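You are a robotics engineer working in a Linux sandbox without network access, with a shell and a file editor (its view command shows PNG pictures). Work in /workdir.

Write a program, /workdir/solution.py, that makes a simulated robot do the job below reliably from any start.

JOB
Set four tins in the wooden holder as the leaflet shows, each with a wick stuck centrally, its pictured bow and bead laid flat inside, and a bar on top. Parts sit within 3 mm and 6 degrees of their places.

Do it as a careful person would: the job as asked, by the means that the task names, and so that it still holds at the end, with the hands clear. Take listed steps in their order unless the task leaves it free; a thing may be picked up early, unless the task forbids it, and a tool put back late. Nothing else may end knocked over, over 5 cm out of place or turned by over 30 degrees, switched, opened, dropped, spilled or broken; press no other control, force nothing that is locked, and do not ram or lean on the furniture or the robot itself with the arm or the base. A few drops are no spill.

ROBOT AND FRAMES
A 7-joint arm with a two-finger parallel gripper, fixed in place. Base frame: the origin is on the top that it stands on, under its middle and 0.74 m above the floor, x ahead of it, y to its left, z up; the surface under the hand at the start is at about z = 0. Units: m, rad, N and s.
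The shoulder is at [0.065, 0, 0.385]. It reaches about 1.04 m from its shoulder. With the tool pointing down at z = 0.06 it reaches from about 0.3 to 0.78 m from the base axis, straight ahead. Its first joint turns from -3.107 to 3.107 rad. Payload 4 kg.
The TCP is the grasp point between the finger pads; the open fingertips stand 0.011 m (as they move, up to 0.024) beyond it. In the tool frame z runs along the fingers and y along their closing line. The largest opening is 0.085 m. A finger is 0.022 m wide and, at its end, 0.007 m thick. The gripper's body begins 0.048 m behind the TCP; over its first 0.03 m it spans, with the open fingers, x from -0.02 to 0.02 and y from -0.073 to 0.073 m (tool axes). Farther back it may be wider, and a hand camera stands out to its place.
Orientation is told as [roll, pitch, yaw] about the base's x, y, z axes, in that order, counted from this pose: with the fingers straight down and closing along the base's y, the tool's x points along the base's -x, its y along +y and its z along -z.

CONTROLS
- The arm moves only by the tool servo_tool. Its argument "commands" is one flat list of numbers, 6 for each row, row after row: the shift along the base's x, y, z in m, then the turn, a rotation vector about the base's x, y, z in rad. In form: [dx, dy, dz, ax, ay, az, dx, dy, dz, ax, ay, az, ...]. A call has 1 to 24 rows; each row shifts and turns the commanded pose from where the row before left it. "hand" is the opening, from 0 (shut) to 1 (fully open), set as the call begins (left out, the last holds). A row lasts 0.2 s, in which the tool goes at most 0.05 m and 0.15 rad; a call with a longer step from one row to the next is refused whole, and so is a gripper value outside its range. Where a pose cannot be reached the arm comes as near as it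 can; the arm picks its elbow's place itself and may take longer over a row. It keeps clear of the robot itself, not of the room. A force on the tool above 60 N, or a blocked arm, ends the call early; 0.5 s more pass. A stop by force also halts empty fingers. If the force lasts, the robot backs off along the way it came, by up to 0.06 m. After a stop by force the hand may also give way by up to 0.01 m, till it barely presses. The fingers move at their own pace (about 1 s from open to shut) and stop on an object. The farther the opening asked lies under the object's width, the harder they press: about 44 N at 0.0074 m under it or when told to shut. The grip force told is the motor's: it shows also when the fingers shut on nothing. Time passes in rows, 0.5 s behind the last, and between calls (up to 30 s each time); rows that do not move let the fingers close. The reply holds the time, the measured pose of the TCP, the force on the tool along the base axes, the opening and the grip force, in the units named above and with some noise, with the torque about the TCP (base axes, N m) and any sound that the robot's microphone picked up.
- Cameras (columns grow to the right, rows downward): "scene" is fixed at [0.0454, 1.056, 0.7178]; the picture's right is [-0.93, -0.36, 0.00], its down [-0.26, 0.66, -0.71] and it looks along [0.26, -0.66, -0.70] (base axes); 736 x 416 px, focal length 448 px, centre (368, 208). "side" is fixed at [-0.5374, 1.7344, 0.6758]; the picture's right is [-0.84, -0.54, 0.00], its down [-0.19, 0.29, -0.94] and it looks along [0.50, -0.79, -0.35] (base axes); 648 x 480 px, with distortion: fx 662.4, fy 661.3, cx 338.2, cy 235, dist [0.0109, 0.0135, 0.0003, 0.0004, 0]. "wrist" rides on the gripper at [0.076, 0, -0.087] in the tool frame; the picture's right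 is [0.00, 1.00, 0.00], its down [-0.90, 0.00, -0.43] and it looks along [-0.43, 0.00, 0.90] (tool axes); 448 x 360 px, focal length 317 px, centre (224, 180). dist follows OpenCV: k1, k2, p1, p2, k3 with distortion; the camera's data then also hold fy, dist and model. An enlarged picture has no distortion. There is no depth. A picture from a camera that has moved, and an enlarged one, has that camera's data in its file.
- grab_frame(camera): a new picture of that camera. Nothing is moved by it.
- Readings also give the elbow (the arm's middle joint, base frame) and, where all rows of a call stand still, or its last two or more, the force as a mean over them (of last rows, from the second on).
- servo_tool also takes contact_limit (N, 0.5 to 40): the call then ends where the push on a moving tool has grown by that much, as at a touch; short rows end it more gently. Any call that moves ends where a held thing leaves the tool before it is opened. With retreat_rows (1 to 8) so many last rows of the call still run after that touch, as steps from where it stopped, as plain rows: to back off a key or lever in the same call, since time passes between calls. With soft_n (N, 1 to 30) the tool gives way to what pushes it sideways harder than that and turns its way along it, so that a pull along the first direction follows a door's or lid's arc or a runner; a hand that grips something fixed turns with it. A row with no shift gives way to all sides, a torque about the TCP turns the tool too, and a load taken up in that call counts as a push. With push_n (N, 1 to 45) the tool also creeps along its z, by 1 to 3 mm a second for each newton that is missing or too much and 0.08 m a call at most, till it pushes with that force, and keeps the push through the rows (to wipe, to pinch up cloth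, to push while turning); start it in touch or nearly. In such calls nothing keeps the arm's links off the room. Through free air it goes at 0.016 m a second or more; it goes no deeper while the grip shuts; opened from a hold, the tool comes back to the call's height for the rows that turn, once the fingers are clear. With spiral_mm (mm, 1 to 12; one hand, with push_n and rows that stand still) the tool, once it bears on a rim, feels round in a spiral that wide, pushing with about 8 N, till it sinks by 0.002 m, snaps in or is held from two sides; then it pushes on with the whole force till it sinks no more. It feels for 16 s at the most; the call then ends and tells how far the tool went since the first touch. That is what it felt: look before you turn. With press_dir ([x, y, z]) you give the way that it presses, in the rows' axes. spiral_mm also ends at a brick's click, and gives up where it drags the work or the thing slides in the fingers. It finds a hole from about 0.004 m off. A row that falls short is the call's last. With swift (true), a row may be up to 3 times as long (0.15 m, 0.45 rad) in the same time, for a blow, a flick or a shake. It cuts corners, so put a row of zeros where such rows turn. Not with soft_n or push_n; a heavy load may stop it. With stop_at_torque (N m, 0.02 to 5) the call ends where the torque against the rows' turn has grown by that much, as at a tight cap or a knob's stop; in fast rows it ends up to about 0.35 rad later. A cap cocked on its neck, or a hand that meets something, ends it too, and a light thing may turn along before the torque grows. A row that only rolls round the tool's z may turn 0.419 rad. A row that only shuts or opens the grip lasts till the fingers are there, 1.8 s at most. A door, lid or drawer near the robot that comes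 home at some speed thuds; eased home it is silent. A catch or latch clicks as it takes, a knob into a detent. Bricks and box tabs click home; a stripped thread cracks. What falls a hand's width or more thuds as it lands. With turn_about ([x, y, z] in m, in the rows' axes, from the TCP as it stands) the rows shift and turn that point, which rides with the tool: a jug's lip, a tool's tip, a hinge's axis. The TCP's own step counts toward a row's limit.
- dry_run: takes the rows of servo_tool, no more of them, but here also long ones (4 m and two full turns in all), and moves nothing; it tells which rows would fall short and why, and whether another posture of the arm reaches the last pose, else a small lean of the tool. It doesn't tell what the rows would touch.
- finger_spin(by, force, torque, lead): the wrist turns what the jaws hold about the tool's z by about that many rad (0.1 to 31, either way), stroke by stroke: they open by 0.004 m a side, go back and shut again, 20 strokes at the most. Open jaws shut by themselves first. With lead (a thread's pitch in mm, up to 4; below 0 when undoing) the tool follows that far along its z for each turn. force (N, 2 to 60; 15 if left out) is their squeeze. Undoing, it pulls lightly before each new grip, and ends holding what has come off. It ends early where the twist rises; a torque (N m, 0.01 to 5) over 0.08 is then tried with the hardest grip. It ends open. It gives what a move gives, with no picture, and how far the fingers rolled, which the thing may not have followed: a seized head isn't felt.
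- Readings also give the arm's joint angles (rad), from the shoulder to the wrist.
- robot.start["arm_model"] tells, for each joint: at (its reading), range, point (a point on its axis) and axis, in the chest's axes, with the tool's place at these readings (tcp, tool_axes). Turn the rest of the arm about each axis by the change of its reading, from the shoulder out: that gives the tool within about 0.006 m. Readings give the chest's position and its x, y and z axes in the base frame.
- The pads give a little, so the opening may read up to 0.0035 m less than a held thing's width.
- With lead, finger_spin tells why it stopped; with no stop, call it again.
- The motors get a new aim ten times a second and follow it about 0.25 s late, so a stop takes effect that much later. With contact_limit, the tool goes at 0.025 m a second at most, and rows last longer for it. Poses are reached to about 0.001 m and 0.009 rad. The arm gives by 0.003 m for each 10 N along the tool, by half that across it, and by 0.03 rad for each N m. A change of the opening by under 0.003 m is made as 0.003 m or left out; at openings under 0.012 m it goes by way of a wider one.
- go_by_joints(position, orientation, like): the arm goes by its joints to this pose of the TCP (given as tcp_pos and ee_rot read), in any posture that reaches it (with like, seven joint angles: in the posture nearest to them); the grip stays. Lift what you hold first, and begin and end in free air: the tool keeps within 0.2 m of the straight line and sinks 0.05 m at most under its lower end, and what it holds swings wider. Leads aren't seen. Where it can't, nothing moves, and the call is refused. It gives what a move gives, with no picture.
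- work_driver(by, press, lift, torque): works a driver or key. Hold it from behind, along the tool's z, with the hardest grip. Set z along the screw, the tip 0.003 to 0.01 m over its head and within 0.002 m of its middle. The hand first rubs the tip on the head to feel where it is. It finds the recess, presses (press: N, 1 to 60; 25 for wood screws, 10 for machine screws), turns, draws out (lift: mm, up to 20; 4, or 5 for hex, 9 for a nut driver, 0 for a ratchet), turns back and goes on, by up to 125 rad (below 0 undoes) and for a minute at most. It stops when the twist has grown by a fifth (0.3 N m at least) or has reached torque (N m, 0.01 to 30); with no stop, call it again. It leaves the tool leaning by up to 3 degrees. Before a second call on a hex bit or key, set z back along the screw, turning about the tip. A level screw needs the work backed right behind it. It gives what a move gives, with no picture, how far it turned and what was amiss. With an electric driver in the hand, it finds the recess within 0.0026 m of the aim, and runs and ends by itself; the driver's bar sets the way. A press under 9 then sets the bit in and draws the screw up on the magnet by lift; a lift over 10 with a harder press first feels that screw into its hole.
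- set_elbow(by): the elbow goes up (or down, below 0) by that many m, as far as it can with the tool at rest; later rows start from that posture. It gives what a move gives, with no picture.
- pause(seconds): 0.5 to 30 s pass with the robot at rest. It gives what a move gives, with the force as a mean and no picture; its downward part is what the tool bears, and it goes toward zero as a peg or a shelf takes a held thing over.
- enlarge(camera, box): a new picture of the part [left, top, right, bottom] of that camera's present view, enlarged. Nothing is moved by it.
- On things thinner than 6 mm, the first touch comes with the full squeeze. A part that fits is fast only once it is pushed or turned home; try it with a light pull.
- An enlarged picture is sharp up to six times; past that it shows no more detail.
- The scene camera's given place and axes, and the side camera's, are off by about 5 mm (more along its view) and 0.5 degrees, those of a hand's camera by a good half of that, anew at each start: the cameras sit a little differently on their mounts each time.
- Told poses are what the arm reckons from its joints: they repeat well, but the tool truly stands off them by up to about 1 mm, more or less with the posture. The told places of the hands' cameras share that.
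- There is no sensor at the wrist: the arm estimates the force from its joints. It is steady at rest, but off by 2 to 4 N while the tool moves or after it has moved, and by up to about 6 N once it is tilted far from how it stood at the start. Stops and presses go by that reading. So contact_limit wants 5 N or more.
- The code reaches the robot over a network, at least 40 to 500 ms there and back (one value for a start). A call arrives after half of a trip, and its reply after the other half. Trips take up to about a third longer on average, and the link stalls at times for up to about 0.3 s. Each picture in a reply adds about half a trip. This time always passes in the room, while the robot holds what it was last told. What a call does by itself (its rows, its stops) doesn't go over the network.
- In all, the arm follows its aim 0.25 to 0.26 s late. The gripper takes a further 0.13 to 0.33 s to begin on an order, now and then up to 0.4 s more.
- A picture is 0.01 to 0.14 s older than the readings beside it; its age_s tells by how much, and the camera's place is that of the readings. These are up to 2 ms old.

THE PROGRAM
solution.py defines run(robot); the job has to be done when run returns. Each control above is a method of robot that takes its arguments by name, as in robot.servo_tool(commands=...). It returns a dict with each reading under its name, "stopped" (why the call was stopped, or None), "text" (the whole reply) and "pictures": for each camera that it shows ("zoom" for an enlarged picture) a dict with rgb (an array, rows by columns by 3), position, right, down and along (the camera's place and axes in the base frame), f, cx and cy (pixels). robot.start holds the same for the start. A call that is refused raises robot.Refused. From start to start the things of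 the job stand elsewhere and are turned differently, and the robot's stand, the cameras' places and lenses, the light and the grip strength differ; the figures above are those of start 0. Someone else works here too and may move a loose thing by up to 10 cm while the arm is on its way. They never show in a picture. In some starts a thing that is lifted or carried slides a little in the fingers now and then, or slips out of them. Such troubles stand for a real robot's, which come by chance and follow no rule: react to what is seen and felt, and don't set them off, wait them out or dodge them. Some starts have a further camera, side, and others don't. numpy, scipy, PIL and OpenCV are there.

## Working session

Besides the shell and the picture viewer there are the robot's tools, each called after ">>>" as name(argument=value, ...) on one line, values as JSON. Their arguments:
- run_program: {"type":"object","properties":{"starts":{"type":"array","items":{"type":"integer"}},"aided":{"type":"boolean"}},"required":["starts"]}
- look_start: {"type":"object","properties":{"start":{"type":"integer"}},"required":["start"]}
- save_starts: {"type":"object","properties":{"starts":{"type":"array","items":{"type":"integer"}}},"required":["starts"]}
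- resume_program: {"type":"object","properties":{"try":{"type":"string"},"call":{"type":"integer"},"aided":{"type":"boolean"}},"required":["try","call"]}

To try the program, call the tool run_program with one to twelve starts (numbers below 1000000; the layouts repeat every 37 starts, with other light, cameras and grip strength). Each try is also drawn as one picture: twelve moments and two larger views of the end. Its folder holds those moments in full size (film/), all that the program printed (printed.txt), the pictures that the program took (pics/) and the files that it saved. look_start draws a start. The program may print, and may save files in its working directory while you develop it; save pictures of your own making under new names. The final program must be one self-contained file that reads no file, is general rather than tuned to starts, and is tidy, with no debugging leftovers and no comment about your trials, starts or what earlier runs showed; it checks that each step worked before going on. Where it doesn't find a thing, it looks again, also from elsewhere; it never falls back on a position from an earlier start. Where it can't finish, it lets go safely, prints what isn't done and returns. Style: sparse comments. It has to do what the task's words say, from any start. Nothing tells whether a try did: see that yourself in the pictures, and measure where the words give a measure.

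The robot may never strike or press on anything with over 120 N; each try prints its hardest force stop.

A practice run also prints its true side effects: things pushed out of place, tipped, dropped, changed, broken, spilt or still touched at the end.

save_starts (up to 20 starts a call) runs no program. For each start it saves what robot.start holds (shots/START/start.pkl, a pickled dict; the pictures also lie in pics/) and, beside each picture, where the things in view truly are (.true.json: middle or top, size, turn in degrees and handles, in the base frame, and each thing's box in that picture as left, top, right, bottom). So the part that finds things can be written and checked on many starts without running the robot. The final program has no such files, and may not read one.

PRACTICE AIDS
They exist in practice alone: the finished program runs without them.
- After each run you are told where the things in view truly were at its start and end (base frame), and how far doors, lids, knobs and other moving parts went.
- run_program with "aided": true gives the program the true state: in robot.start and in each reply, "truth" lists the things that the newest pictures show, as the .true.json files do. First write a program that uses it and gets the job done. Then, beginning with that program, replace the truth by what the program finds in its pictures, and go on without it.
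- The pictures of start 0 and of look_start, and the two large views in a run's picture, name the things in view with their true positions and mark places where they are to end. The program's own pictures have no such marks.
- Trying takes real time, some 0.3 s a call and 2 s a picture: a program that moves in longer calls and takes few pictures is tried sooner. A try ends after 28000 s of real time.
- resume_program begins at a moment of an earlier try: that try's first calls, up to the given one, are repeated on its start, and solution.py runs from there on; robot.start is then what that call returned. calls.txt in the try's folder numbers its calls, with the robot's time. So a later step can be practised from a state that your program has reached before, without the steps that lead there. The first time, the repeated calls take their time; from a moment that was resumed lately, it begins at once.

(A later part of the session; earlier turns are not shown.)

```bash
cd /workdir && sed -n 1,470p src/g_job.py
```

```text
# ---------------------------------------------------------------- the job

# The places along the holder's x, from the middle of a pocket. The wick's tab tilts a bow that lies well over it,
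# so the wick and the bow each give way by a part of what is allowed.
PLACE = {"tin": 0.0, "wick": 0.0, "bow": 0.00935, "bead": -0.0126, "bar": 0.0}
WICK_OUT, BOW_DROP, BOW_OUTMOST, BOW_CLEAR, BEAD_CLEAR = -0.0018, 0.011, 0.0113, 0.0127, 0.0121
BAR_SEAT = TIN_H - 0.002
GOOD_FIT = {"tin": 0.55, "wick": 0.45, "bow": 0.55, "bead": 0.55, "bar": 0.4}
SURE_FIT = 0.8


class Slid(Trouble):
    """The part is still held, but no longer as it was taken."""


class NoGrip(Trouble):
    """The hand cannot get at a part where it lies."""


class Gone(Trouble):
    """A part that was put in its place is not to be seen there."""

    def __init__(self, part):
        super().__init__(f"the {part.kind} is not in its place")
        self.part = part


class Job:
    def __init__(self, robot):
        self.robot, self.arm = robot, Arm(robot)
        self.mount = np.zeros(7)
        self.holder = self.world = None
        self.done = {kind: [None] * 4 for kind in ("tin", "wick", "bow", "bead", "bar")}
        self.play = np.zeros((4, 3))  # how far each tin stands off the middle of its pocket
        self.label_errors = np.zeros((4, 3))  # how far off its place the camera shows each label
        self.bow_back = 0.0078  # how far behind a bow's middle the fingers meet it
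        self.held = self.grip = None
        self.lost = False  # whether things may lie elsewhere than they are known to
        self.ghosts, self.failed_grips, self.surveys = [], [], 0
        self.fetched, self.setbacks, self.redone, self.found_loose = {}, Counter(), Counter(), Counter()
        self.unchecked, self.jolted = set(), set()  # pockets to look into; pockets whose wick may have come loose

    # ---- looking

    def picture(self):
        return View(self.robot.grab_frame(camera="wrist")["pictures"]["wrist"], self.arm.gap).mounted(self.mount)

    def enlarged(self, box):
        return self.robot.enlarge(camera="wrist", box=[int(round(x)) for x in box])["pictures"]["zoom"]

    def sharp_picture(self):
        h, w = self.robot.start["pictures"]["wrist"]["rgb"].shape[:2]
        tiles = [[self.enlarged([x, y, x + w / 2, y + h / 2]) for x in (0, w / 2)] for y in (0, h / 2)]
        return View(stitch(tiles), self.arm.gap).mounted(self.mount)

    def close_up(self, point, half):
        lens = self.robot.start["pictures"]["wrist"]
        size = np.array(lens["rgb"].shape[1::-1], float)
        d = CAMERA_AXES @ (self.arm.pose.into(point) - CAMERA_AT) - self.mount[:3]
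        reach = size / 2 * np.clip(2 * lens["f"] * half / d[2] / size[1], 1 / 6, 1)
        middle = np.clip([lens["cx"], lens["cy"]] + lens["f"] * d[:2] / d[2], reach, size - reach)
        return View(self.enlarged([*(middle - reach), *(middle + reach)]), self.arm.gap).mounted(self.mount)

    def refit(self, part, views, **options):
        if part.kind == "wick":
            return fit_wick(views, part, **options)
        if part.kind in ("bow", "bead"):
            fit = partial(fit_trinket, views, part, palette=self.world.palette, wicks=self.world.of("wick"))
            seen = fit(BOW_LOBES if part.kind == "bow" else BEAD_LOBES)
            if part.kind == "bow" and seen.score < 0.72 and not self.held:
                on_edge = replace(fit(ON_EDGE_LOBES), flat=False)
                return on_edge if on_edge.score > seen.score + 0.08 else seen
            return seen
        if part.kind == "bar":
            return fit_bar(views, part) if part.flat else self.world.grounded(fit_loose_bar(views, part, self.world.alone(part)))
        return fit_tin(views, part)

    def look_at(self, part, **options):
        """The part as the hand's camera shows it from where the hand is."""
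        view = self.close_up(part.middle, {"tin": 0.038, "wick": 0.034, "bar": 0.046}.get(part.kind, 0.02))
        if self.held and self.held.kind != part.kind:
            view.hide(hull_points(self.in_hand()))
        if part.kind == "wick":
            options = {"lift": 0.0003, "held": self.held is not None, **options}
        return self.refit(part, [view], **options)

    def go_look(self, point, slants, unlike=(), distance=0.205):
        """Takes the camera to the handiest place over a point; gives the level part of its line of sight."""
        clearance, options = self.world.obstacles(), []
        for (rank, slant), side, farther in itertools.product(enumerate(np.radians(slants)), all_round(), (0.0, 0.1, 0.2)):
            pose, way = camera_pose(point, distance + farther, side, slant), np.sin(slant) * unit(side)
            if within_reach(pose):
                likeness = sum(3 * ramp(np.linalg.norm(way - other), 0.55, 0.1) for other in unlike)
                cost = strain(pose) + 0.15 * abs(pose.twist - self.arm.twist) + 0.2 * rank + likeness + 100 * farther
                options.append((cost, pose, way))
        for _, pose, way in sorted(options, key=lambda option: option[0]):
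            if clearance(pose, self.arm.gap) > 0.012:
                self.travel(pose)
                return way
        raise NoGrip("there is no place to look from")

    def look_round(self, point, half, count=2):
        """Close-ups of a place from several sides."""
        views, ways = [], []
        for _ in range(count):
            ways.append(self.go_look(point, (-25, 25, -15, 15, 0), ways))
            views.append(self.close_up(point, half))
        return views

    def inspect(self, k):
        """Looks straight down at pocket k and measures what is in it against its label; tells whether the tin holds litter."""
        world, tin, label = self.world, self.done["tin"][k], self.holder.out(LABELS[k], HOLDER_TOP)
        self.arm.open_to(FULL_GAP)
        self.go_look(world.pocket(k) - 0.003 * unit(self.holder.yaw) * bool(self.done["bow"][k]), (0,))
        view = self.close_up(label, 0.036)
        pixel = find_label(view, self.holder, k)
        if pixel is not None:
            self.label_errors[k] = view.ray_to(pixel, HOLDER_TOP) - label
        off, view = self.label_errors[k], self.close_up(tin.middle, 0.034)
        for kind in ("bar", "tin", "wick", "bow", "bead"):
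            part, covered = self.done[kind][k] or self.stray(kind, k), self.done["bar"][k] is not None
            if not part or (covered and kind == "wick"):
                continue
            seen = self.measure(replace(part, foot=part.foot + off, flat=True), self.close_up(part.middle, 0.05) if kind == "bar" else view, tin)
            shift = at_height(seen.foot - off - part.foot, 0.0)
            if not part.placed:
                if seen.score < SURE_FIT or np.linalg.norm(shift) > 0.005 or abs(self.twist_off(seen)) > 0.4:
                    continue
                world.parts = [p for p in world.parts if p.kind != kind or apart(p.foot, seen.foot) > 0.012] + [part]
                part.placed, self.done[kind][k] = True, part
            if seen.score < (SURE_FIT - 0.1 if kind == "bar" else GOOD_FIT[kind]):
                if not (covered and kind in ("bow", "bead")):
                    raise Gone(part)
                part.flat = False
                continue
            if kind == "wick" and self.done["bow"][k] and np.linalg.norm(shift) > 0.0009:
                self.jolted.add(k)
            for rider in [p for p in self.contents(k) if p.kind != "bar"] if part is tin else [part]:
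                rider.foot = rider.foot + shift
            part.yaw, part.score, part.flat = seen.yaw, seen.score, seen.flat
            if kind == "bar":
                view.hide(hull_points(seen))
        self.play[k] = tin.foot - world.pocket(k)
        if np.linalg.norm(self.play[k]) > 0.002:
            raise Gone(tin)
        for part in self.contents(k)[1:] + [bead for bead in world.of("bead", placed=False) if world.tin_at(bead.foot)]:
            view.hide(hull_points(part) + off)
        return gaudy_area(view, tin.foot + off, world.palette) > 50e-6

    def stray(self, kind, k):
        """A part that was lost sight of on its way to or from pocket k, as it would lie there."""
        part = self.fetched.get((kind, k))
        if not part or part in self.world.parts or kind == "wick" or not self.done["wick"][k]:
            return None
        return replace(part, foot=self.aim(kind, k), yaw=self.world.holder.yaw + np.pi / 2 * (kind == "bar"), placed=False)

    def measure(self, part, view, tin):
        """A part of a pocket, from above; a bow or a bead is searched for all over the tin."""
        if part.kind == "wick":
            return fit_tip(view, part)
        seen = self.refit(part, [view])
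        if seen.score < 0.75 and part.kind in ("bow", "bead"):
            seen = max(seen, self.refit(spot_near(view, tin.foot, FLOOR_R, part, self.world.palette), [view]), key=lambda fit: fit.score)
        return replace(seen, flat=sees_through(view, seen)) if part.kind == "bead" else seen

    def overview(self, holder):
        """Pictures of the bench round the holder from well above everything; each call takes others."""
        arm, views = self.arm, []
        arm.open_to(FULL_GAP)
        self.rise(0.31)
        stand = np.vstack([shell(*STAND, 0.02), shell(*POLE, 0.02)])
        frame = Frame(holder.origin, holder.yaw + 0.3 * np.sin(2.0 * self.surveys))
        for row, y in enumerate((-0.32, -0.16, 0.0, 0.16, 0.31)):
            for x in (0.19, 0.0, -0.19)[::1 - 2 * (row % 2)]:
                options = []
                for side, slant in itertools.product(all_round(), np.radians([0, 10, -10, 20, -20, 30, -30])):
                    pose = camera_pose(frame.out([x, y]), 0.41 / np.cos(slant), side, slant)
                    pose = pose.moved(max(0.0, 0.285 - lowest(pose, body_boxes(arm.gap) + finger_boxes(arm.gap))) * UP)
                    over_bench = min(apart(pose.wrist + SHOULDER, p) for p in np.linspace(SHOULDER, holder.origin, 5)) < 0.3
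                    if within_reach(pose) and over_bench and apart(pose.p, holder.origin) < 0.42:
                        habit = 0.15 * abs(pose.twist - 0.8 * np.sin(2.5 * self.surveys)) + 0.1 * abs(pose.twist - arm.twist)
                        options.append((4 * abs(slant) + habit + ramp(arm_slopes(pose)[0], 0.22, 0.08), pose))
                for _, pose in sorted(options, key=lambda option: option[0]):
                    path = sweep(arm.pose, arm.twist, pose)
                    if all(box_gap(p.into(stand), body_boxes(arm.gap)) > 0.03 for p in path[len(path) // 3:]):
                        arm.follow(path)
                        arm.raise_elbow()
                        if arm.wound(0.9):
                            arm.unwind()
                        arm.rest(1)
                        views.append(self.sharp_picture())
                        break
        self.surveys += 1
        return views

    def find_the_holder(self):
        arm, picture = self.arm, self.robot.start["pictures"]["scene"]
        for swing in (0.4, -0.8, 0.0):
            holder, score = find_holder(View(picture), SHOULDER, 0.8, 0.004, np.radians(np.arange(0, 360, 4)))
            if score > 0.72:
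                return holder
            self.rise(0.33)
            aside = carried(arm.pose, Part("", SHOULDER), SHOULDER, swing)
            self.check(arm.follow(line(arm.pose, aside)))
            picture = self.robot.grab_frame(camera="scene")["pictures"]["scene"]
        raise Trouble("the holder was not found")

    def first_look(self):
        """Finds the holder and calibrates the hand's camera on its labels; gives the pictures of the bench."""
        holder = self.find_the_holder()
        for retries in (2, 1, 0):
            views = self.overview(holder)
            matches = [find_holder(view, holder.origin, 0.04, 0.0015, holder.yaw + np.radians(quarter + np.arange(-6, 6.1, 1.5)))
                       for view in showing(views, holder.origin)[:3] for quarter in (0, 90, 180, 270)]
            holder = max([(holder, 0.0)] + matches, key=lambda match: match[1])[0]
            try:
                self.apply(*calibrate(views, holder), views)
                return views
            except Trouble:
                if not retries:
                    raise

    def get_bearings(self):
        """Maps the bench, with the calibration refined from near the holder."""
        views = self.first_look()
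        self.world = World(views, self.holder)
        near, clearance = [], self.world.obstacles()
        for twist, slant, distance, aside in ((0, 0, 0.27, 0), (1.3, -0.35, 0.3, 0.03), (2.4, -0.05, 0.25, 0),
                                              (1.2, 0.1, 0.36, -0.09), (0, -0.45, 0.3, 0), (-1.2, 0.1, 0.33, 0.09),
                                              (-2.4, -0.27, 0.28, 0), (-1.4, 0, 0.24, 0)):
            side = heading(self.holder.origin - SHOULDER) + twist
            pose = camera_pose(Frame(self.holder.origin, side).out([-0.02, aside], HOLDER_TOP), distance, side, slant)
            if within_reach(pose) and clearance(pose, FULL_GAP) > 0.02:
                self.travel(pose)
                near.append(self.picture())
        self.apply(*calibrate(views + near, self.holder), views)
        self.world.map(views)
        self.take_stock(views)
        self.apply(*calibrate(views + near, self.holder, self.feel_level()), views)

    def feel_level(self):
        """The bench's height as the shut fingers feel it on the floors of the empty pockets, or None."""
        arm, rises = self.arm, []
        arm.open_to(0.0)
        for k in range(4):
            pose = self.handiest([pad_on(self.world.pocket(k), tool_axes(side), 0.0) for side in self.holder.yaw + all_round(4)])
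            if self.world.obstacles()(pose.moved(0.012 * UP), 0.0) > 0.002:
                self.travel(pose.moved(0.03 * UP))
                self.approach(pose, -UP, 0.006)
                if self.feel(-0.011 * UP) and abs(arm.pose.p[2] - pose.p[2]) < 0.003:
                    rises.append(arm.pose.p[2] - pose.p[2])
                self.check(arm.shift(0.03 * UP))
        return arm.level + np.median(rises) if rises else None

    def apply(self, mount, holder, views):
        self.mount, self.holder, self.arm.level = mount, holder, mount[6]
        if self.world:
            self.world.holder = holder
        self.arm.note(self.arm.reply)
        for view in views:
            view.mounted(mount)

    def look_again(self):
        """Maps the bench anew. What is not where it was may have fallen there, any side up."""
        world, views = self.world, self.overview(self.holder)
        upright = [part for part in world.parts if part.flat]
        world.map(views)
        self.take_stock(views)
        self.lost = False
        for part in world.parts:
            if part.kind in ("bow", "bead", "bar") and not part.placed:
                part.flat = part.flat and any(other.kind == part.kind and apart(other.foot, part.foot) < 0.002 for other in upright)

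    def take_stock(self, views):
        """Lists anew all the parts that are not in their places."""
        world = self.world
        world.parts = [part for part in world.parts if part.placed]
        area, palette = world.area, world.palette

        def fitted(spots):
            spots = [replace(p, foot=at_height(p.foot, world.floor(p.foot))) for p in spots if not world.cluttered(p.foot)]
            return [self.refit(p, showing(views, p.foot + 0.01 * UP)[:4]) for p in spots[:150]]

        def keep(found, most=4):
            for part in sorted(found, key=lambda part: -part.score):
                others = world.of(part.kind)
                known, disproved = (sum(apart(part.middle, other.middle) < 0.009 for other in group) for group in (others, self.ghosts))
                if part.score > GOOD_FIT[part.kind] and len(others) < most and not known and disproved < 2:
                    world.parts.append(part)

        keep(fitted(spot_tins(views, area, palette)))
        keep(fitted(spot_bars(views, area, palette, world.holder)))
        if len(world.of("wick")) < 4:
            keep([world.grounded(wick) for wick in fitted(spot_standing_wicks(views, area, palette)) if wick.score > 0.55])
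        if len(world.of("wick")) < 4:
            keep([fit_lying_wick(showing(views, wick.middle)[:4], wick)
                  for wick in spot_lying_wicks(views, area, palette) if not world.cluttered(wick.middle)])
        low = spot_trinkets(views, Grid(*area, 0.0008), 0.009, palette)
        high = spot_trinkets(views, Grid(world.holder, 0.12, 0.0008), HOLDER_TOP + 0.006, palette)
        keep(fitted([p for p in low if world.floor(p.foot) < HOLDER_TOP] + [p for p in high if world.floor(p.foot) > TRAY_FLOOR]), most=12)
        missing = [kind for kind in ("bar", "wick") if len(world.of(kind)) < 4]
        near = self.holder_views() if missing else []
        if "bar" in missing:
            fits = [(fit_loose_bar(near, rod), rod.score) for rod in spot_rods(near, "bar", world)]
            keep([replace(bar, score=bar.score * score) for bar, score in fits])
        if "wick" in missing:
            keep([fit_lying_wick(near, rod) for rod in spot_rods(near, "wick", world)])

    def holder_views(self):
        """Sharp pictures of the holder from four sides, with the wicks and bars that are in their places masked."""
        views, ways = [], []
        for _ in range(4):
            ways.append(self.go_look(self.holder.origin + 0.02 * UP, (-20, 20, -12, 12, 0), ways, 0.3))
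            views.append(self.sharp_picture())
        for view, part in itertools.product(views, self.world.of("bar", placed=True)):
            view.hide(hull_points(part))
        for view, part in itertools.product(views, self.world.of("wick", placed=True)):
            view.hide(np.vstack([part.foot + ring(0.002, z, 8) for z in (0.0, WICK_H)]))
        return views

    # ---- moving

    def check(self, stopped):
        if stopped:
            raise Trouble(f"the arm was stopped: {stopped}")

    def load(self):
        if self.held is None:
            return []
        local = self.grip.pose.into(np.vstack([body_points(self.held), self.held.foot]))
        return [(local.min(0), local.max(0))]

    def rise(self, height):
        """Goes up to a height; where the arm meets something, it first comes nearer to its stand."""
        arm = self.arm
        for _ in range(3):
            stopped = arm.shift(max(0.0, height - arm.pose.p[2]) * UP, 0.03)
            if not stopped:
                break
            arm.shift(0.025 * unit(heading(-arm.pose.wrist)), 0.01)
        self.check(stopped)

    def fly(self, goal):
        """Goes to a pose no higher than the things on the way demand."""
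        arm, load, clearance = self.arm, self.load(), self.world.obstacles([self.held], berth=0.008)
        for height in np.arange(min(arm.pose.p[2], goal.p[2], 0.33), 0.34, 0.012):
            up, over = arm.pose.above(height), goal.above(height)
            if all(clearance(pose, arm.gap, load) > 0.007 and lowest(pose, finger_boxes(arm.gap) + load) > 0.012
                   for steps in (1, 3) for pose in sweep(up, arm.twist, over, steps)):
                break
        self.check(arm.follow(line(arm.pose, up) + [up] + sweep(up, arm.twist, over) + [over] + line(over, goal)))
        arm.raise_elbow()

    def travel(self, goal):
        arm, bearing = self.arm, heading(self.world.holder.origin - SHOULDER)
        for _ in range(3):
            if arm.wound():
                self.fly(Pose(at_height(SHOULDER + 0.37 * unit(bearing), 0.2), tool_axes(bearing + np.clip(arm.twist, -2.5, 2.5))))
                self.check(arm.unwind())
            self.fly(goal)
            if arm.at(goal, 0.06, 0.3) and not arm.at(goal, 0.002, 0.015):
                self.check(arm.follow(line(arm.pose, goal)))
            if arm.at(goal, 0.005, 0.05) and not arm.wound():
                break
        if not arm.at(goal, 0.005, 0.05):
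            raise Trouble("the arm did not reach its pose")

    def approach(self, goal, way, last=0.008):
        """Goes along `way` to `last` before a pose and lines up with it there."""
        before = goal.moved(-last * way)
        self.check(self.arm.follow(line(self.arm.pose, before, 0.015)))
        if not self.arm.at(before, 0.006, 0.06):
            raise Trouble("the hand is held back")
        self.check(self.arm.settle(before))

    def close_in(self, goal, way=None):
        """Goes down beside a pose and then sideways into it, to be exact along that way or the holder's x."""
        arm, way = self.arm, -unit(self.holder.yaw) if way is None else way
        for _ in range(5):
            self.check(arm.shift(at_height(goal.p - 0.0016 * way - arm.pose.p, 0.0)))
            self.approach(goal.moved(-0.0016 * way), -UP, 0.0)
            self.check(arm.shift(at_height(goal.p - arm.pose.p, 0.0)))
            if abs((goal.p - arm.pose.p) @ way) < 0.0003 and apart(goal.p, arm.pose.p) < 0.0007:
                break

    def feel(self, by):
        """Goes on gently; tells whether that ended at a touch. A true touch stops the hand twice, or holds it back."""
        arm, way = self.arm, by / np.linalg.norm(by)
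        goal, touch = arm.pose.p + by, None
        while arm.shift(by, 0.003, contact_limit=5):
            if self.held and not self.holding():
                raise Trouble(f"the {self.held.kind} slipped out")
            left = (goal - arm.pose.p) @ way
            if left < 0.0015 or (touch is not None and touch - left < 0.001):
                return True
            by, touch = left * way, left
        left = (goal - arm.pose.p) @ way
        if left > 0.0016:
            self.check(arm.shift(-left * way))
        return left > 0.0016

    def holding(self):
        return abs(self.arm.gap - self.grip.width) < (0.0012 if self.grip.width < 0.01 else 0.0022)

    # ---- taking

    def aim(self, kind, k):
        """Where a part is to go in pocket k: halfway between what the pocket and what the tin ask for."""
        if kind == "tin":
            return self.world.pocket(k)
        tin = self.done["tin"][k]
        frame, floor = Frame(tin.foot - self.play[k] / 2, self.world.holder.yaw), tin.foot[2] + TIN_FLOOR
        if kind == "wick":
            return frame.out([frame.into(tin.foot)[0] + WICK_OUT, 0], floor)
        x, y = frame.into(self.done["wick"][k].foot)
        if kind == "bar":
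            return frame.out([max(0.7 * x, -0.0015), y], tin.foot[2] + BAR_SEAT)
        if kind == "bead":
            return frame.out([min(x - BEAD_CLEAR, -0.012), frame.into(tin.foot)[1]], floor)
        return frame.out([min(x + BOW_CLEAR, BOW_OUTMOST), y / 2], floor)

    def places(self, part, grip, k):
        """How the part may end in pocket k, as (foot, yaw)."""
        yaws = {"tin": all_round(), "bow": [0.0], "bar": [np.pi / 2, -np.pi / 2],
                "wick": part.yaw - heading(grip.pose.axes[:, 0]) + np.array([np.pi / 2, -np.pi / 2]),
                "bead": [part.yaw - heading(grip.pose.p - part.foot)]}[part.kind]
        return [(self.aim(part.kind, k), self.world.holder.yaw + yaw) for yaw in yaws]

    def best_pose(self, part, grip, places, skip=()):
        """The easiest of the poses that bring the part to one of the places, with its cost and place."""
        clearance, best = self.world.obstacles([part, *skip]), (np.inf, None, None)
        poses = [(carried(grip.pose, part, *place), place) for place in places]
        for pose, place in sorted(poses, key=lambda option: strain(option[0])):
            if strain(pose) < best[0] and within_reach(pose) and within_reach(pose.moved(0.06 * UP)):
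                rises = (0.012, 0.03) if part.kind != "tin" and self.world.on_holder(place[0]) else (0, 0.025)
                cost = strain(pose) + risk(min(clearance(pose.moved(rise * UP), grip.wide) for rise in rises))
                best = min(best, (cost, pose, place), key=lambda option: option[0])
        return best

    def sight(self, k):
        """Looks at the tin of pocket k from where the hand is; what is in the tin goes with it."""
        tin = self.done["tin"][k]
        before = tin.foot
        self.update(tin, self.look_at(tin))
        for part in self.contents(k)[1:]:
            part.foot = part.foot + tin.foot - before
        return tin

    def contents(self, k):
        return [parts[k] for parts in self.done.values() if parts[k]]

    def plan(self, parts, k):
        """The part and grip that promise the safest way to pocket k; with k None, to anywhere."""
        def misgiving(pose):
            return sum(np.linalg.norm(pose.p - failed.p) < 0.008 and np.linalg.norm(pose.axes - failed.axes) < 0.6
                       for failed in self.failed_grips)

        options = [(grip.cost + strain(grip.pose) + (0 if grip.direct else 2) + misgiving(grip.pose), part, grip)
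                   for part in parts for grip in GRIPS[part.kind](part, self.world)
                   if within_reach(grip.pose) and within_reach(grip.hover)]
        clearances, rated = {part: self.world.obstacles([part]) for part in parts}, []
        for cost, part, grip in sorted(options, key=lambda option: option[0]):
            if len(rated) >= 4 and cost > sorted(option[0] for option in rated)[3]:
                break
            lifted = 0.004 * (part.lying and not grip.rights)
            cost += risk(min(clearances[part](grip.pose.backed(back), grip.wide) for back in (lifted, 0.02, 0.04, 0.065)))
            if grip.direct and k is not None:
                placing = self.best_pose(part, grip, self.places(part, grip, k), self.contents(k))[0]
                grip.direct = placing < 4
                cost += placing if grip.direct else 2
```

```bash
cd /workdir && sed -n 470,900p src/g_job.py
```

```text
                cost += placing if grip.direct else 2
            rated.append((cost, part, grip))
        for cost, part, grip in sorted(rated, key=lambda option: option[0])[:12]:
            if cost < 14 and self.arm.can_follow(sweep(self.arm.pose, self.arm.twist, grip.hover)[::2] + [grip.hover, grip.pose]):
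                return part, grip
        raise NoGrip(f"there is no way to take a {parts[0].kind}")

    def update(self, part, seen):
        if seen.score < GOOD_FIT[part.kind]:
            self.ghosts.append(replace(part))
            raise Trouble(f"a {part.kind} is not where it was")
        part.foot, part.yaw, part.axis, part.score, part.flat = seen.foot, seen.yaw, seen.axis, seen.score, seen.flat

    def take(self, parts, k):
        arm = self.arm
        part, grip = self.plan(parts, k)
        if part.lying:
            self.update(part, fit_lying_wick(self.look_round(part.middle, 0.06), part, hopeless=0))
            part, grip = self.plan([part], k)
        for _ in range(3):
            arm.open_to(grip.wide)
            self.travel(grip.hover)
            if not part.flat and part.kind != "bead":
                break
            planned = replace(part)
            self.update(part, self.look_at(part))
            grip.pose = carried(grip.pose, planned, at_height(part.foot, planned.foot[2]), part.yaw)
            if apart(part.foot, planned.foot) < 0.003 and abs(wrap(part.yaw - planned.yaw)) < 0.12:
                break
            part, grip = self.plan([part], k)
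        else:
            raise Trouble(f"a {part.kind} does not hold still")
        way = grip.pose.axes[:, 2]
        self.failed_grips.append(grip.pose)
        self.approach(grip.pose, way, {"tin": 0.02, "wick": 0.012 if part.lying else 0.026}.get(part.kind, 0.014))
        touched = self.feel(grip.pose.p - arm.pose.p)
        if part.lying and grip.pose.into(part.middle)[2] > 0 and not touched and lowest(grip.pose, finger_boxes(0.0023)) < self.world.floor(part.middle) + 0.001:
            touched = self.feel(-0.002 * UP)
        if touched and arm.pose.p[2] - grip.pose.p[2] > 0.003:
            arm.shift(-0.05 * way)
            raise Trouble(f"something is in the way of a {part.kind}")
        if part.kind == "bead" and grip.direct and not touched:
            self.close_in(grip.pose, grip.pose.axes[:, 0])
        else:
            self.check(arm.shift(0.0005 * UP) if touched else arm.settle(grip.pose))
        arm.open_to(grip.squeeze)
        arm.rest(2)
        self.held, self.grip = part, grip
        if abs(arm.gap - grip.width) < grip.doubt:
            grip.width = arm.gap
        if not self.holding():
            self.let_go()
            raise Trouble(f"the grip on a {part.kind} failed")
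        grip.pose = arm.pose
        if grip.swing:
            pivot = arm.pose.out([0, 0, tip_reach(arm.gap)])
            part.foot, part.yaw, part.flat = pivot + turn(grip.swing * UP) @ (part.foot - pivot), part.yaw + grip.swing, False
        self.lift(part)
        self.failed_grips.pop()

    def lift(self, part):
        arm, world = self.arm, self.world
        if part.kind == "wick" and not part.lying and world.tin_at(part.foot):
            # Its glue holds the tin's weight, but gives way to a shove.
            for by in (0.0005 * UP, -0.0045 * unit(self.holder.yaw), 0.0035 * unit(self.holder.yaw)):
                self.check(arm.shift(by, 0.002))
        elif part.kind == "wick" and not part.lying and part.foot[2] == POCKET_FLOOR:
            # Near the pocket's wall the tab would catch under it.
            inward = min((world.pocket(k) - part.foot for k in range(4)), key=np.linalg.norm)
            self.check(arm.shift(normal(inward) * max(0.0, np.linalg.norm(inward) - 0.012), 0.003))
        self.check(arm.shift(0.012 * UP, 0.006))
        self.check(arm.shift(0.03 * (UP if world.on_holder(part.middle) else -arm.pose.axes[:, 2]), 0.015))
        if not self.holding():
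            raise Trouble(f"the {part.kind} slipped out")

    def in_hand(self):
        """Where the held part would be if it had stayed as it was taken."""
        part, spin = self.held, self.arm.pose.axes @ self.grip.pose.axes.T
        return replace(part, foot=self.arm.pose.out(self.grip.pose.into(part.foot)), axis=spin @ part.axis,
                       yaw=heading(spin @ unit(part.yaw)))

    def line_up(self, foot, yaw=None):
        """Looks at the held part; gives the pose that brings it to its place."""
        expected = self.in_hand()
        seen = self.look_at(expected)
        if not self.holding():
            raise Trouble(f"the {seen.kind} slipped out")
        slack = 0.002 if seen.kind in ("bow", "bead") else 0.004
        if seen.score < 0.8 * GOOD_FIT[seen.kind] or apart(seen.foot, expected.foot) > slack:
            raise Slid(f"the {seen.kind} has slid in the fingers")
        return carried(self.arm.pose, replace(seen, foot=at_height(seen.foot, expected.foot[2])), foot,
                       seen.yaw if yaw is None else yaw)

    def release(self, by):
        """Opens the fingers by so much, and by more if they stay on the part."""
        arm, before = self.arm, self.arm.gap
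        self.held = None
        for extra in (0.0, 0.0015, 0.003):
            arm.open_to(before + by + extra)
            arm.rest(1)
            if arm.gap > min(before + 0.002, FULL_GAP - 0.001):
                break

    def let_go(self, by=None):
        """Opens the fingers, unless they are empty, and draws them back."""
        if self.arm.gap > self.grip.squeeze + 0.0004:
            self.release(by or max(self.grip.wide - self.grip.width, 0.004))
        self.held = None
        self.check(self.arm.shift(-0.065 * self.arm.pose.axes[:, 2], 0.012))

    # ---- putting down

    def free_spots(self, part):
        """Bare places on the bench with room all round, the handiest first."""
        world = self.world
        spots = world.holder.out(lattice((-0.3, -0.3), (0.3, 0.3), 0.02))
        room = cKDTree(world.others(part)[:, :2]).query(spots[:, :2])[0] - (0.01 if part.kind == "bead" else 0.03)
        out = np.linalg.norm((spots - SHOULDER)[:, :2], axis=1)
        costs = (4 * ramp(room, 0.07 if part.lying else 0.045, 0.01) + 10 * np.maximum(abs(out - 0.47) - 0.1, 0)
                 + 2 * np.linalg.norm(spots - part.foot, axis=1) + np.linalg.norm(spots - world.holder.origin, axis=1))
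        return [spots[k] for k in np.argsort(costs) if room[k] > 0.012 and not world.cluttered(spots[k])
                and world.floor(spots[k]) == 0]

    def park(self):
        """Sets the held part down on the bench, where it can be taken in a better grip."""
        arm, part, grip = self.arm, self.held, self.grip
        goal, height = part, 0.0
        if grip.rights:
            spin, pivot = righting(part), part.foot if part.lying else part.middle
            grip = replace(grip, pose=Pose(pivot + spin @ (grip.pose.p - pivot), spin @ grip.pose.axes))
            goal = replace(part, axis=UP.copy())
            if not part.lying:
                under = min(lowest(grip.pose, finger_boxes(grip.width)), lowest(grip.pose, body_boxes(grip.wide)) - 0.004)
                height = max(0.001, part.foot[2] - under)
        elif part.lying:
            height = max(TAB_R, part.foot[2] - lowest(grip.pose, finger_boxes(grip.width)))
        best = (np.inf, None, None)
        for rank, spot in enumerate(self.free_spots(part)[:40:3]):
            places = [(at_height(spot - goal.lying * WICK_H / 2 * unit(a), height + 0.0007), a) for a in all_round(12)]
            if goal.lying or (part.kind in ("bow", "bar") and not grip.rights):
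                places = [place for place in places if self.handy(laid(goal, *place), part, well=True)]
            cost, pose, place = self.best_pose(goal, grip, places, [part])
            best = min(best, (cost + 0.05 * rank, pose, place), key=lambda option: option[0])
            if best[0] < 0.3 + 0.05 * rank:
                break
        if best[0] > 4:
            raise Trouble(f"there is no room to set a {part.kind} down")
        _, pose, (foot, yaw) = best
        self.travel(pose.moved(0.025 * UP))
        self.approach(pose, -UP, 0.01)
        self.feel(pose.p - (0.003 if part.kind == "bead" else 0) * UP - arm.pose.p)
        part.flat = part.flat and part.kind != "bead"
        rests = laid(goal, foot + 0.022 * (part.kind == "bow" and grip.rights) * unit(yaw), yaw)
        part.foot, part.yaw, part.axis = rests.foot, yaw, rests.axis
        self.let_go()

    def handy(self, part, itself, well=False):
        """Whether a part that lay so could be taken at all, or well in the grip that it needs next."""
        clearance = self.world.obstacles([itself])
        return any(within_reach(grip.pose) and within_reach(grip.hover)
                   and (not well or ((grip.direct or grip.rights) and strain(grip.pose) < (0.3 if part.flat else 0.9)))
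                   and min(clearance(p, grip.wide) for p in (grip.pose.backed(0.004 * (not well)), grip.hover)) > 0.004 * well
                   for grip in GRIPS[part.kind](part, self.world))

    def carry_over(self, k, rise):
        """Brings the held part above its place in pocket k; gives that place."""
        _, pose, place = self.best_pose(self.held, self.grip, self.places(self.held, self.grip, k), self.contents(k))
        if pose is None:
            raise Slid(f"the {self.held.kind} cannot reach its place in this grip")
        self.travel(pose.moved(rise * UP))
        return place

    def touch_down(self, k):
        """Sets the held wick on the tin's floor until it is seen to stand in its place there."""
        arm, tin = self.arm, self.sight(k)
        goal = self.line_up(self.aim("wick", k))
        level = goal.p[2]
        for attempt in range(5):
            self.close_in(goal.moved(0.003 * UP))
            if not self.feel(-0.009 * UP) or abs(arm.pose.p[2] - level) > 0.005:
                raise Slid("the wick does not meet the tin's floor where it should")
            self.sight(k)
            aim = self.aim("wick", k)
            seen = self.look_at(replace(self.in_hand(), foot=at_height(self.in_hand().foot, aim[2])))
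            if seen.score < 0.36:
                raise Slid("the wick has slid in the fingers")
            if inside(Frame(aim, self.world.holder.yaw).into(seen.foot), np.array([0.0003, 0.0006]) * (1 + attempt / 4)):
                break
            goal = arm.pose.moved(at_height(aim - seen.foot, 0.0))
            if attempt < 4:
                self.check(arm.shift(0.002 * UP))
        if arm.pose.p[2] > level + 0.0015 and not self.done["bow"][k]:
            raise Gone(tin)  # it stands on the pocket's edge
        return at_height(seen.foot, aim[2])

    def put_tin(self, k):
        foot, _ = self.carry_over(k, 0.02)
        self.seat(self.line_up(foot))
        return foot, 0.0

    def seat(self, goal):
        """Lowers the held tin into its pocket and lets go."""
        self.approach(goal, -UP, 0.011)
        self.feel(goal.p - 0.002 * UP - self.arm.pose.p)
        if self.arm.pose.p[2] > goal.p[2] + 0.003:
            raise Slid("the tin does not go into its pocket")
        self.let_go(0.01)

    def put_wick(self, k):
        """A wick that is held the least bit askew does not stick; it is then let stand, to be pressed from above."""
        self.carry_over(k, 0.035)
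        self.jolted.discard(k)
        self.found_loose[k] = 0
        try:
            foot = self.touch_down(k)
            self.press(0.002)
            if not self.lifts_tin(k):
                foot = self.touch_down(k)
                self.jolted.add(k)
                self.found_loose[k] = 1
        except Trouble:
            foot = at_height(self.in_hand().foot, self.aim("wick", k)[2])
            if not self.holding() or not self.lifts_tin(k):
                raise
        self.let_go(0.012)
        return foot, 0.0

    def press(self, depth):
        self.check(self.arm.shift(-depth * UP, 0.001))
        self.arm.rest(12)
        self.check(self.arm.shift(max(0.0, depth - 0.0015) * UP, 0.002))

    def lifts_tin(self, k, height=0.011):
        """Lifts the held wick a little; if the tin comes up with it, lowers that again."""
        arm, tin, low = self.arm, self.done["tin"][k], self.arm.pose
        self.check(arm.shift(height * UP, 0.002))
        view, merits = [self.close_up(tin.middle, 0.042)], []
        for by in (arm.pose.p - low.p, 0.0):
            seen = fit_rim(view, replace(tin, foot=tin.foot + by), (0.002, 0.001))
            merits.append(seen.score - apart(seen.foot, tin.foot + by) / 0.005)
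        if merits[0] > merits[1]:
            self.check(arm.shift(low.p + 0.11 * height * UP - arm.pose.p, 0.002))
        return merits[0] > merits[1]

    def put_bow(self, k):
        """The fingers straddle the wick and drop the bow from as low as they fit into the tin."""
        arm = self.arm
        _, yaw = self.carry_over(k, 0.064)
        tin = self.sight(k)
        foot = Frame(tin.foot, yaw).out([BOW_DROP, 0], tin.foot[2] + TIN_FLOOR)
        goal = self.line_up(foot + 0.0108 * UP, yaw)
        self.approach(goal, -UP, 0.056)
        self.approach(goal, -UP, 0.018)
        if self.feel(goal.p - arm.pose.p) and arm.pose.p[2] > goal.p[2] + 0.004:
            raise Slid("the bow does not go into the tin")
        bow = self.held
        for by in (0.003, 0.0045):
            self.release(by)
            arm.open_to(0.016)
            if arm.gap < 0.02:
                break
            self.check(arm.shift(0.002 * UP))
        self.check(arm.shift(0.065 * UP, 0.012))
        if arm.gap > 0.02:
            self.held = bow
            raise Slid("the bow has stayed in the fingers")
        return foot, yaw

    def put_bead(self, k):
        """The fingers stay just above the bow. With the tin's wall close behind them, they open by the least they can."""
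        arm = self.arm
        self.carry_over(k, 0.064)
        self.sight(k)
        foot = self.aim("bead", k)
        goal = self.line_up(foot + 0.001 * UP)
        over_bow = BOW_H + 0.0017 + 0.0003 * bool(self.tilt(self.done["bow"][k], k))
        self.close_in(goal.above(foot[2] + over_bow + tip_reach(arm.gap)))
        if not self.holding():
            raise Trouble("the bead slipped out")
        self.release(0.004)
        self.check(arm.shift(0.0055 * UP + 0.0005 * unit(self.world.holder.yaw), 0.002))
        arm.open_to(arm.gap - 0.0036)  # lest they wedge in the tin and lift it
        self.check(arm.shift(0.065 * UP, 0.008))
        return foot, 0.0

    def put_bar(self, k):
        """The least push on the tin would set its bead rolling, so the bar is let go just above the rim."""
        arm, wick = self.arm, self.done["wick"][k]
        _, yaw = self.carry_over(k, 0.042)
        self.sight(k)
        foot = self.aim("bar", k)
        goal = self.line_up(foot + 0.0022 * UP, yaw)
        self.close_in(goal.moved((wick.foot[2] + WICK_H + 0.001 - foot[2]) * UP))
        if self.feel((goal.p[2] - arm.pose.p[2]) * UP) and arm.pose.p[2] > goal.p[2] + 0.003:
            self.check(arm.shift(0.035 * UP))
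            raise Slid("the bar does not go over the wick")
        if apart(goal.p, arm.pose.p) > 0.0005:
            self.check(arm.shift(0.7 * at_height(goal.p - arm.pose.p, 0.0)))
        self.let_go(0.004)
        return foot, yaw

    # ---- checking and correcting

    def twist_off(self, part):
        """How far a part is turned from its place."""
        yaw = part.yaw - self.world.holder.yaw
        return {"bow": wrap(yaw), "bar": wrap(2 * yaw - np.pi) / 2}.get(part.kind, 0.0)

    def tilt(self, part, k):
        """How far the wick's tab may tilt a bow whose tails lie on it."""
        wick = self.done["wick"][k]
        out = apart(part.foot, wick.foot) if wick and part.kind == "bow" else np.inf
        return 0.00105 / (min(out, BOW_CLEAR) - 0.0012) if out < BOW_CLEAR + 0.0003 else 0.0

    def skew(self, part, k):
        """The share of the allowed angle that a part is off."""
        return np.hypot(self.twist_off(part), self.tilt(part, k)) / np.radians(6)

    def offset(self, part, k):
        """The share of the allowed distance that a part is off its place, by the pocket or by the tin."""
        place = self.done["tin"][k].foot + PLACE[part.kind] * unit(self.world.holder.yaw)
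        off = max(apart(part.foot, place), apart(part.foot, place - self.play[k]))
        return np.hypot(off, 0.0013 * (part.kind == "bow")) / 0.003

    def misfit(self, part, k):
        return max(self.offset(part, k), self.skew(part, k)) if part.flat else np.inf

    def handiest(self, poses):
        return min(poses, key=lambda pose: strain(pose) + 0.05 * abs(pose.twist - self.arm.twist) + 9 * (not within_reach(pose)))

    def push(self, k):
        """Shoves a bow outward with the edges of the fingers, astride the wick and just above its tab."""
        arm, bow, wick, way = self.arm, self.done["bow"][k], self.done["wick"][k], unit(self.holder.yaw)

        def behind(foot, axes):
            spot = wick.foot + ((foot - wick.foot) @ way - self.bow_back) * way + 0.003 * UP
            return pad_on(spot, axes, 0.007, PAD_HALF * np.sign(axes[:, 0] @ way))

        axes = self.handiest([behind(bow.foot, pitched(self.holder.yaw + flip, lean)) for flip, lean in ((0, -15), (np.pi, 15))]).axes
        arm.open_to(0.007)
        self.travel(behind(bow.foot, axes).moved(0.06 * UP))
        tin = self.sight(k)
        aim, start = self.aim("bow", k), behind(bow.foot - 0.0014 * way, axes)
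        was, reached, goal = (bow.foot - tin.foot) @ way, -np.inf, behind(aim, axes).p
        self.approach(start, -UP, 0.012)
        self.feel(start.p - arm.pose.p)
        for _ in range(6 if arm.pose.p[2] < start.p[2] + 0.001 else 0):
            # The joints stick and jump, so each shove is aimed a little short.
            self.check(arm.shift(((goal - arm.pose.p) @ way - 0.0003) * way))
            reached = max(reached, (arm.pose.p - goal) @ way)
            self.check(arm.shift(-0.0016 * way))
            if reached > -0.0002:
                break
        self.check(arm.shift(0.06 * UP, 0.012))
        expected = max(was, (aim - tin.foot) @ way + reached)
        bow.foot = bow.foot + (expected - was) * way
        self.inspect(k)
        if expected > was:
            lies = (bow.foot - tin.foot) @ way
            self.bow_back += np.clip((0.5 if lies > was + 0.0003 else 1.0) * (lies - expected), -0.0005, 0.0005)

    def drag(self, k):
        """Presses the fingertips on the bow, astride the wick, and draws it toward its place."""
        arm, bow, wick = self.arm, self.done["bow"][k], self.done["wick"][k]
        shift = at_height(self.aim("bow", k) - bow.foot, 0.0)
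        way = shift / np.linalg.norm(shift)
        slips_off_tab = 0.0005 * (apart(bow.foot, wick.foot) < 0.0122 and shift @ way > 0.0012)
        shift, spin = way * min(0.004, shift @ way - slips_off_tab), np.clip(-self.twist_off(bow), -0.25, 0.25)
        along = heading(bow.foot + shift / 2 - wick.foot) - spin / 2
        spot = bow.foot + 0.0055 * unit(along) + (BOW_H - 0.0002) * UP
        start = self.handiest([pad_on(spot, tool_axes(along + flip), 0.0105, edge) for flip, edge in ((0, PAD_HALF), (np.pi, -PAD_HALF))])
        arm.open_to(0.0105)
        self.travel(start.moved(0.056 * UP))
        self.approach(start.moved(-0.001 * way), -UP, 0.004)
        self.check(arm.shift(0.0007 * way))
        if self.feel(-0.008 * UP):
            goal = carried(arm.pose, bow, bow.foot + shift, bow.yaw + spin)
            self.check(arm.shift(-0.0009 * UP))
            halfway = Pose(at_height(goal.p - 0.5 * shift, arm.pose.p[2]), goal.axes)
            if abs(spin) > 0.02 or shift @ way > 0.002:
                self.check(arm.follow(line(arm.pose, halfway, 0.001)))
            self.check(arm.glide(goal, way))
            bow.foot, bow.yaw = bow.foot + shift, bow.yaw + spin
        self.check(arm.shift(0.06 * UP, 0.016))
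        self.jolted.add(k)
        self.inspect(k)

    def press_home(self, k):
        """Presses a wick down with a fingertip on its end."""
        arm, wick = self.arm, self.done["wick"][k]
        axes = self.handiest([Pose(wick.foot + WICK_H * UP, tool_axes(self.holder.yaw + side)) for side in all_round(4)]).axes
        arm.open_to(0.0)
        self.travel(pad_on(wick.foot + (WICK_H + 0.02) * UP, axes, 0.0))
        self.approach(pad_on(wick.foot + WICK_H * UP + 0.003 * axes[:, 1], axes, 0.0), -UP, 0.004)
        if self.feel(-0.009 * UP):
            self.press(0.002)
        self.check(arm.shift(0.004 * UP, 0.001))
        self.check(arm.shift(0.02 * UP))

    def secure(self, k):
        """Tries whether a wick is stuck. A press may shear a sound bond, so only a wick that was found loose gets one."""
        if self.found_loose[k]:
            self.press_home(k)
        self.found_loose[k] = 0 if self.sticks(k) else self.found_loose[k] + 1
        if self.found_loose[k] > 4:
            self.withdraw(k, "wick", "bow", "bead")
        if not self.found_loose[k]:
            self.jolted.discard(k)
        self.inspect(k)

    def sticks(self, k):
        """Takes a wick by its very end, so as not to lever it off, to see whether its tin comes up with it."""
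        arm, wick = self.arm, self.done["wick"][k]

        def on_stem(axes):
            return pad_on(wick.foot + WICK_H * UP, axes, 0.0023, back=0.0035)

        axes = self.handiest([on_stem(tool_axes(self.holder.yaw + side)) for side in (0, np.pi)]).axes
        arm.open_to(0.018)
        self.travel(on_stem(axes).moved(0.02 * UP))
        self.sight(k)
        self.close_in(on_stem(axes), axes[:, 1])
        try:
            arm.open_to(0.0)
            arm.rest(2)
            self.sight(k)
            low = arm.pose
            if self.lifts_tin(k, 0.004):
                return True
            self.check(arm.shift(low.p - arm.pose.p, 0.002))
            return False
```

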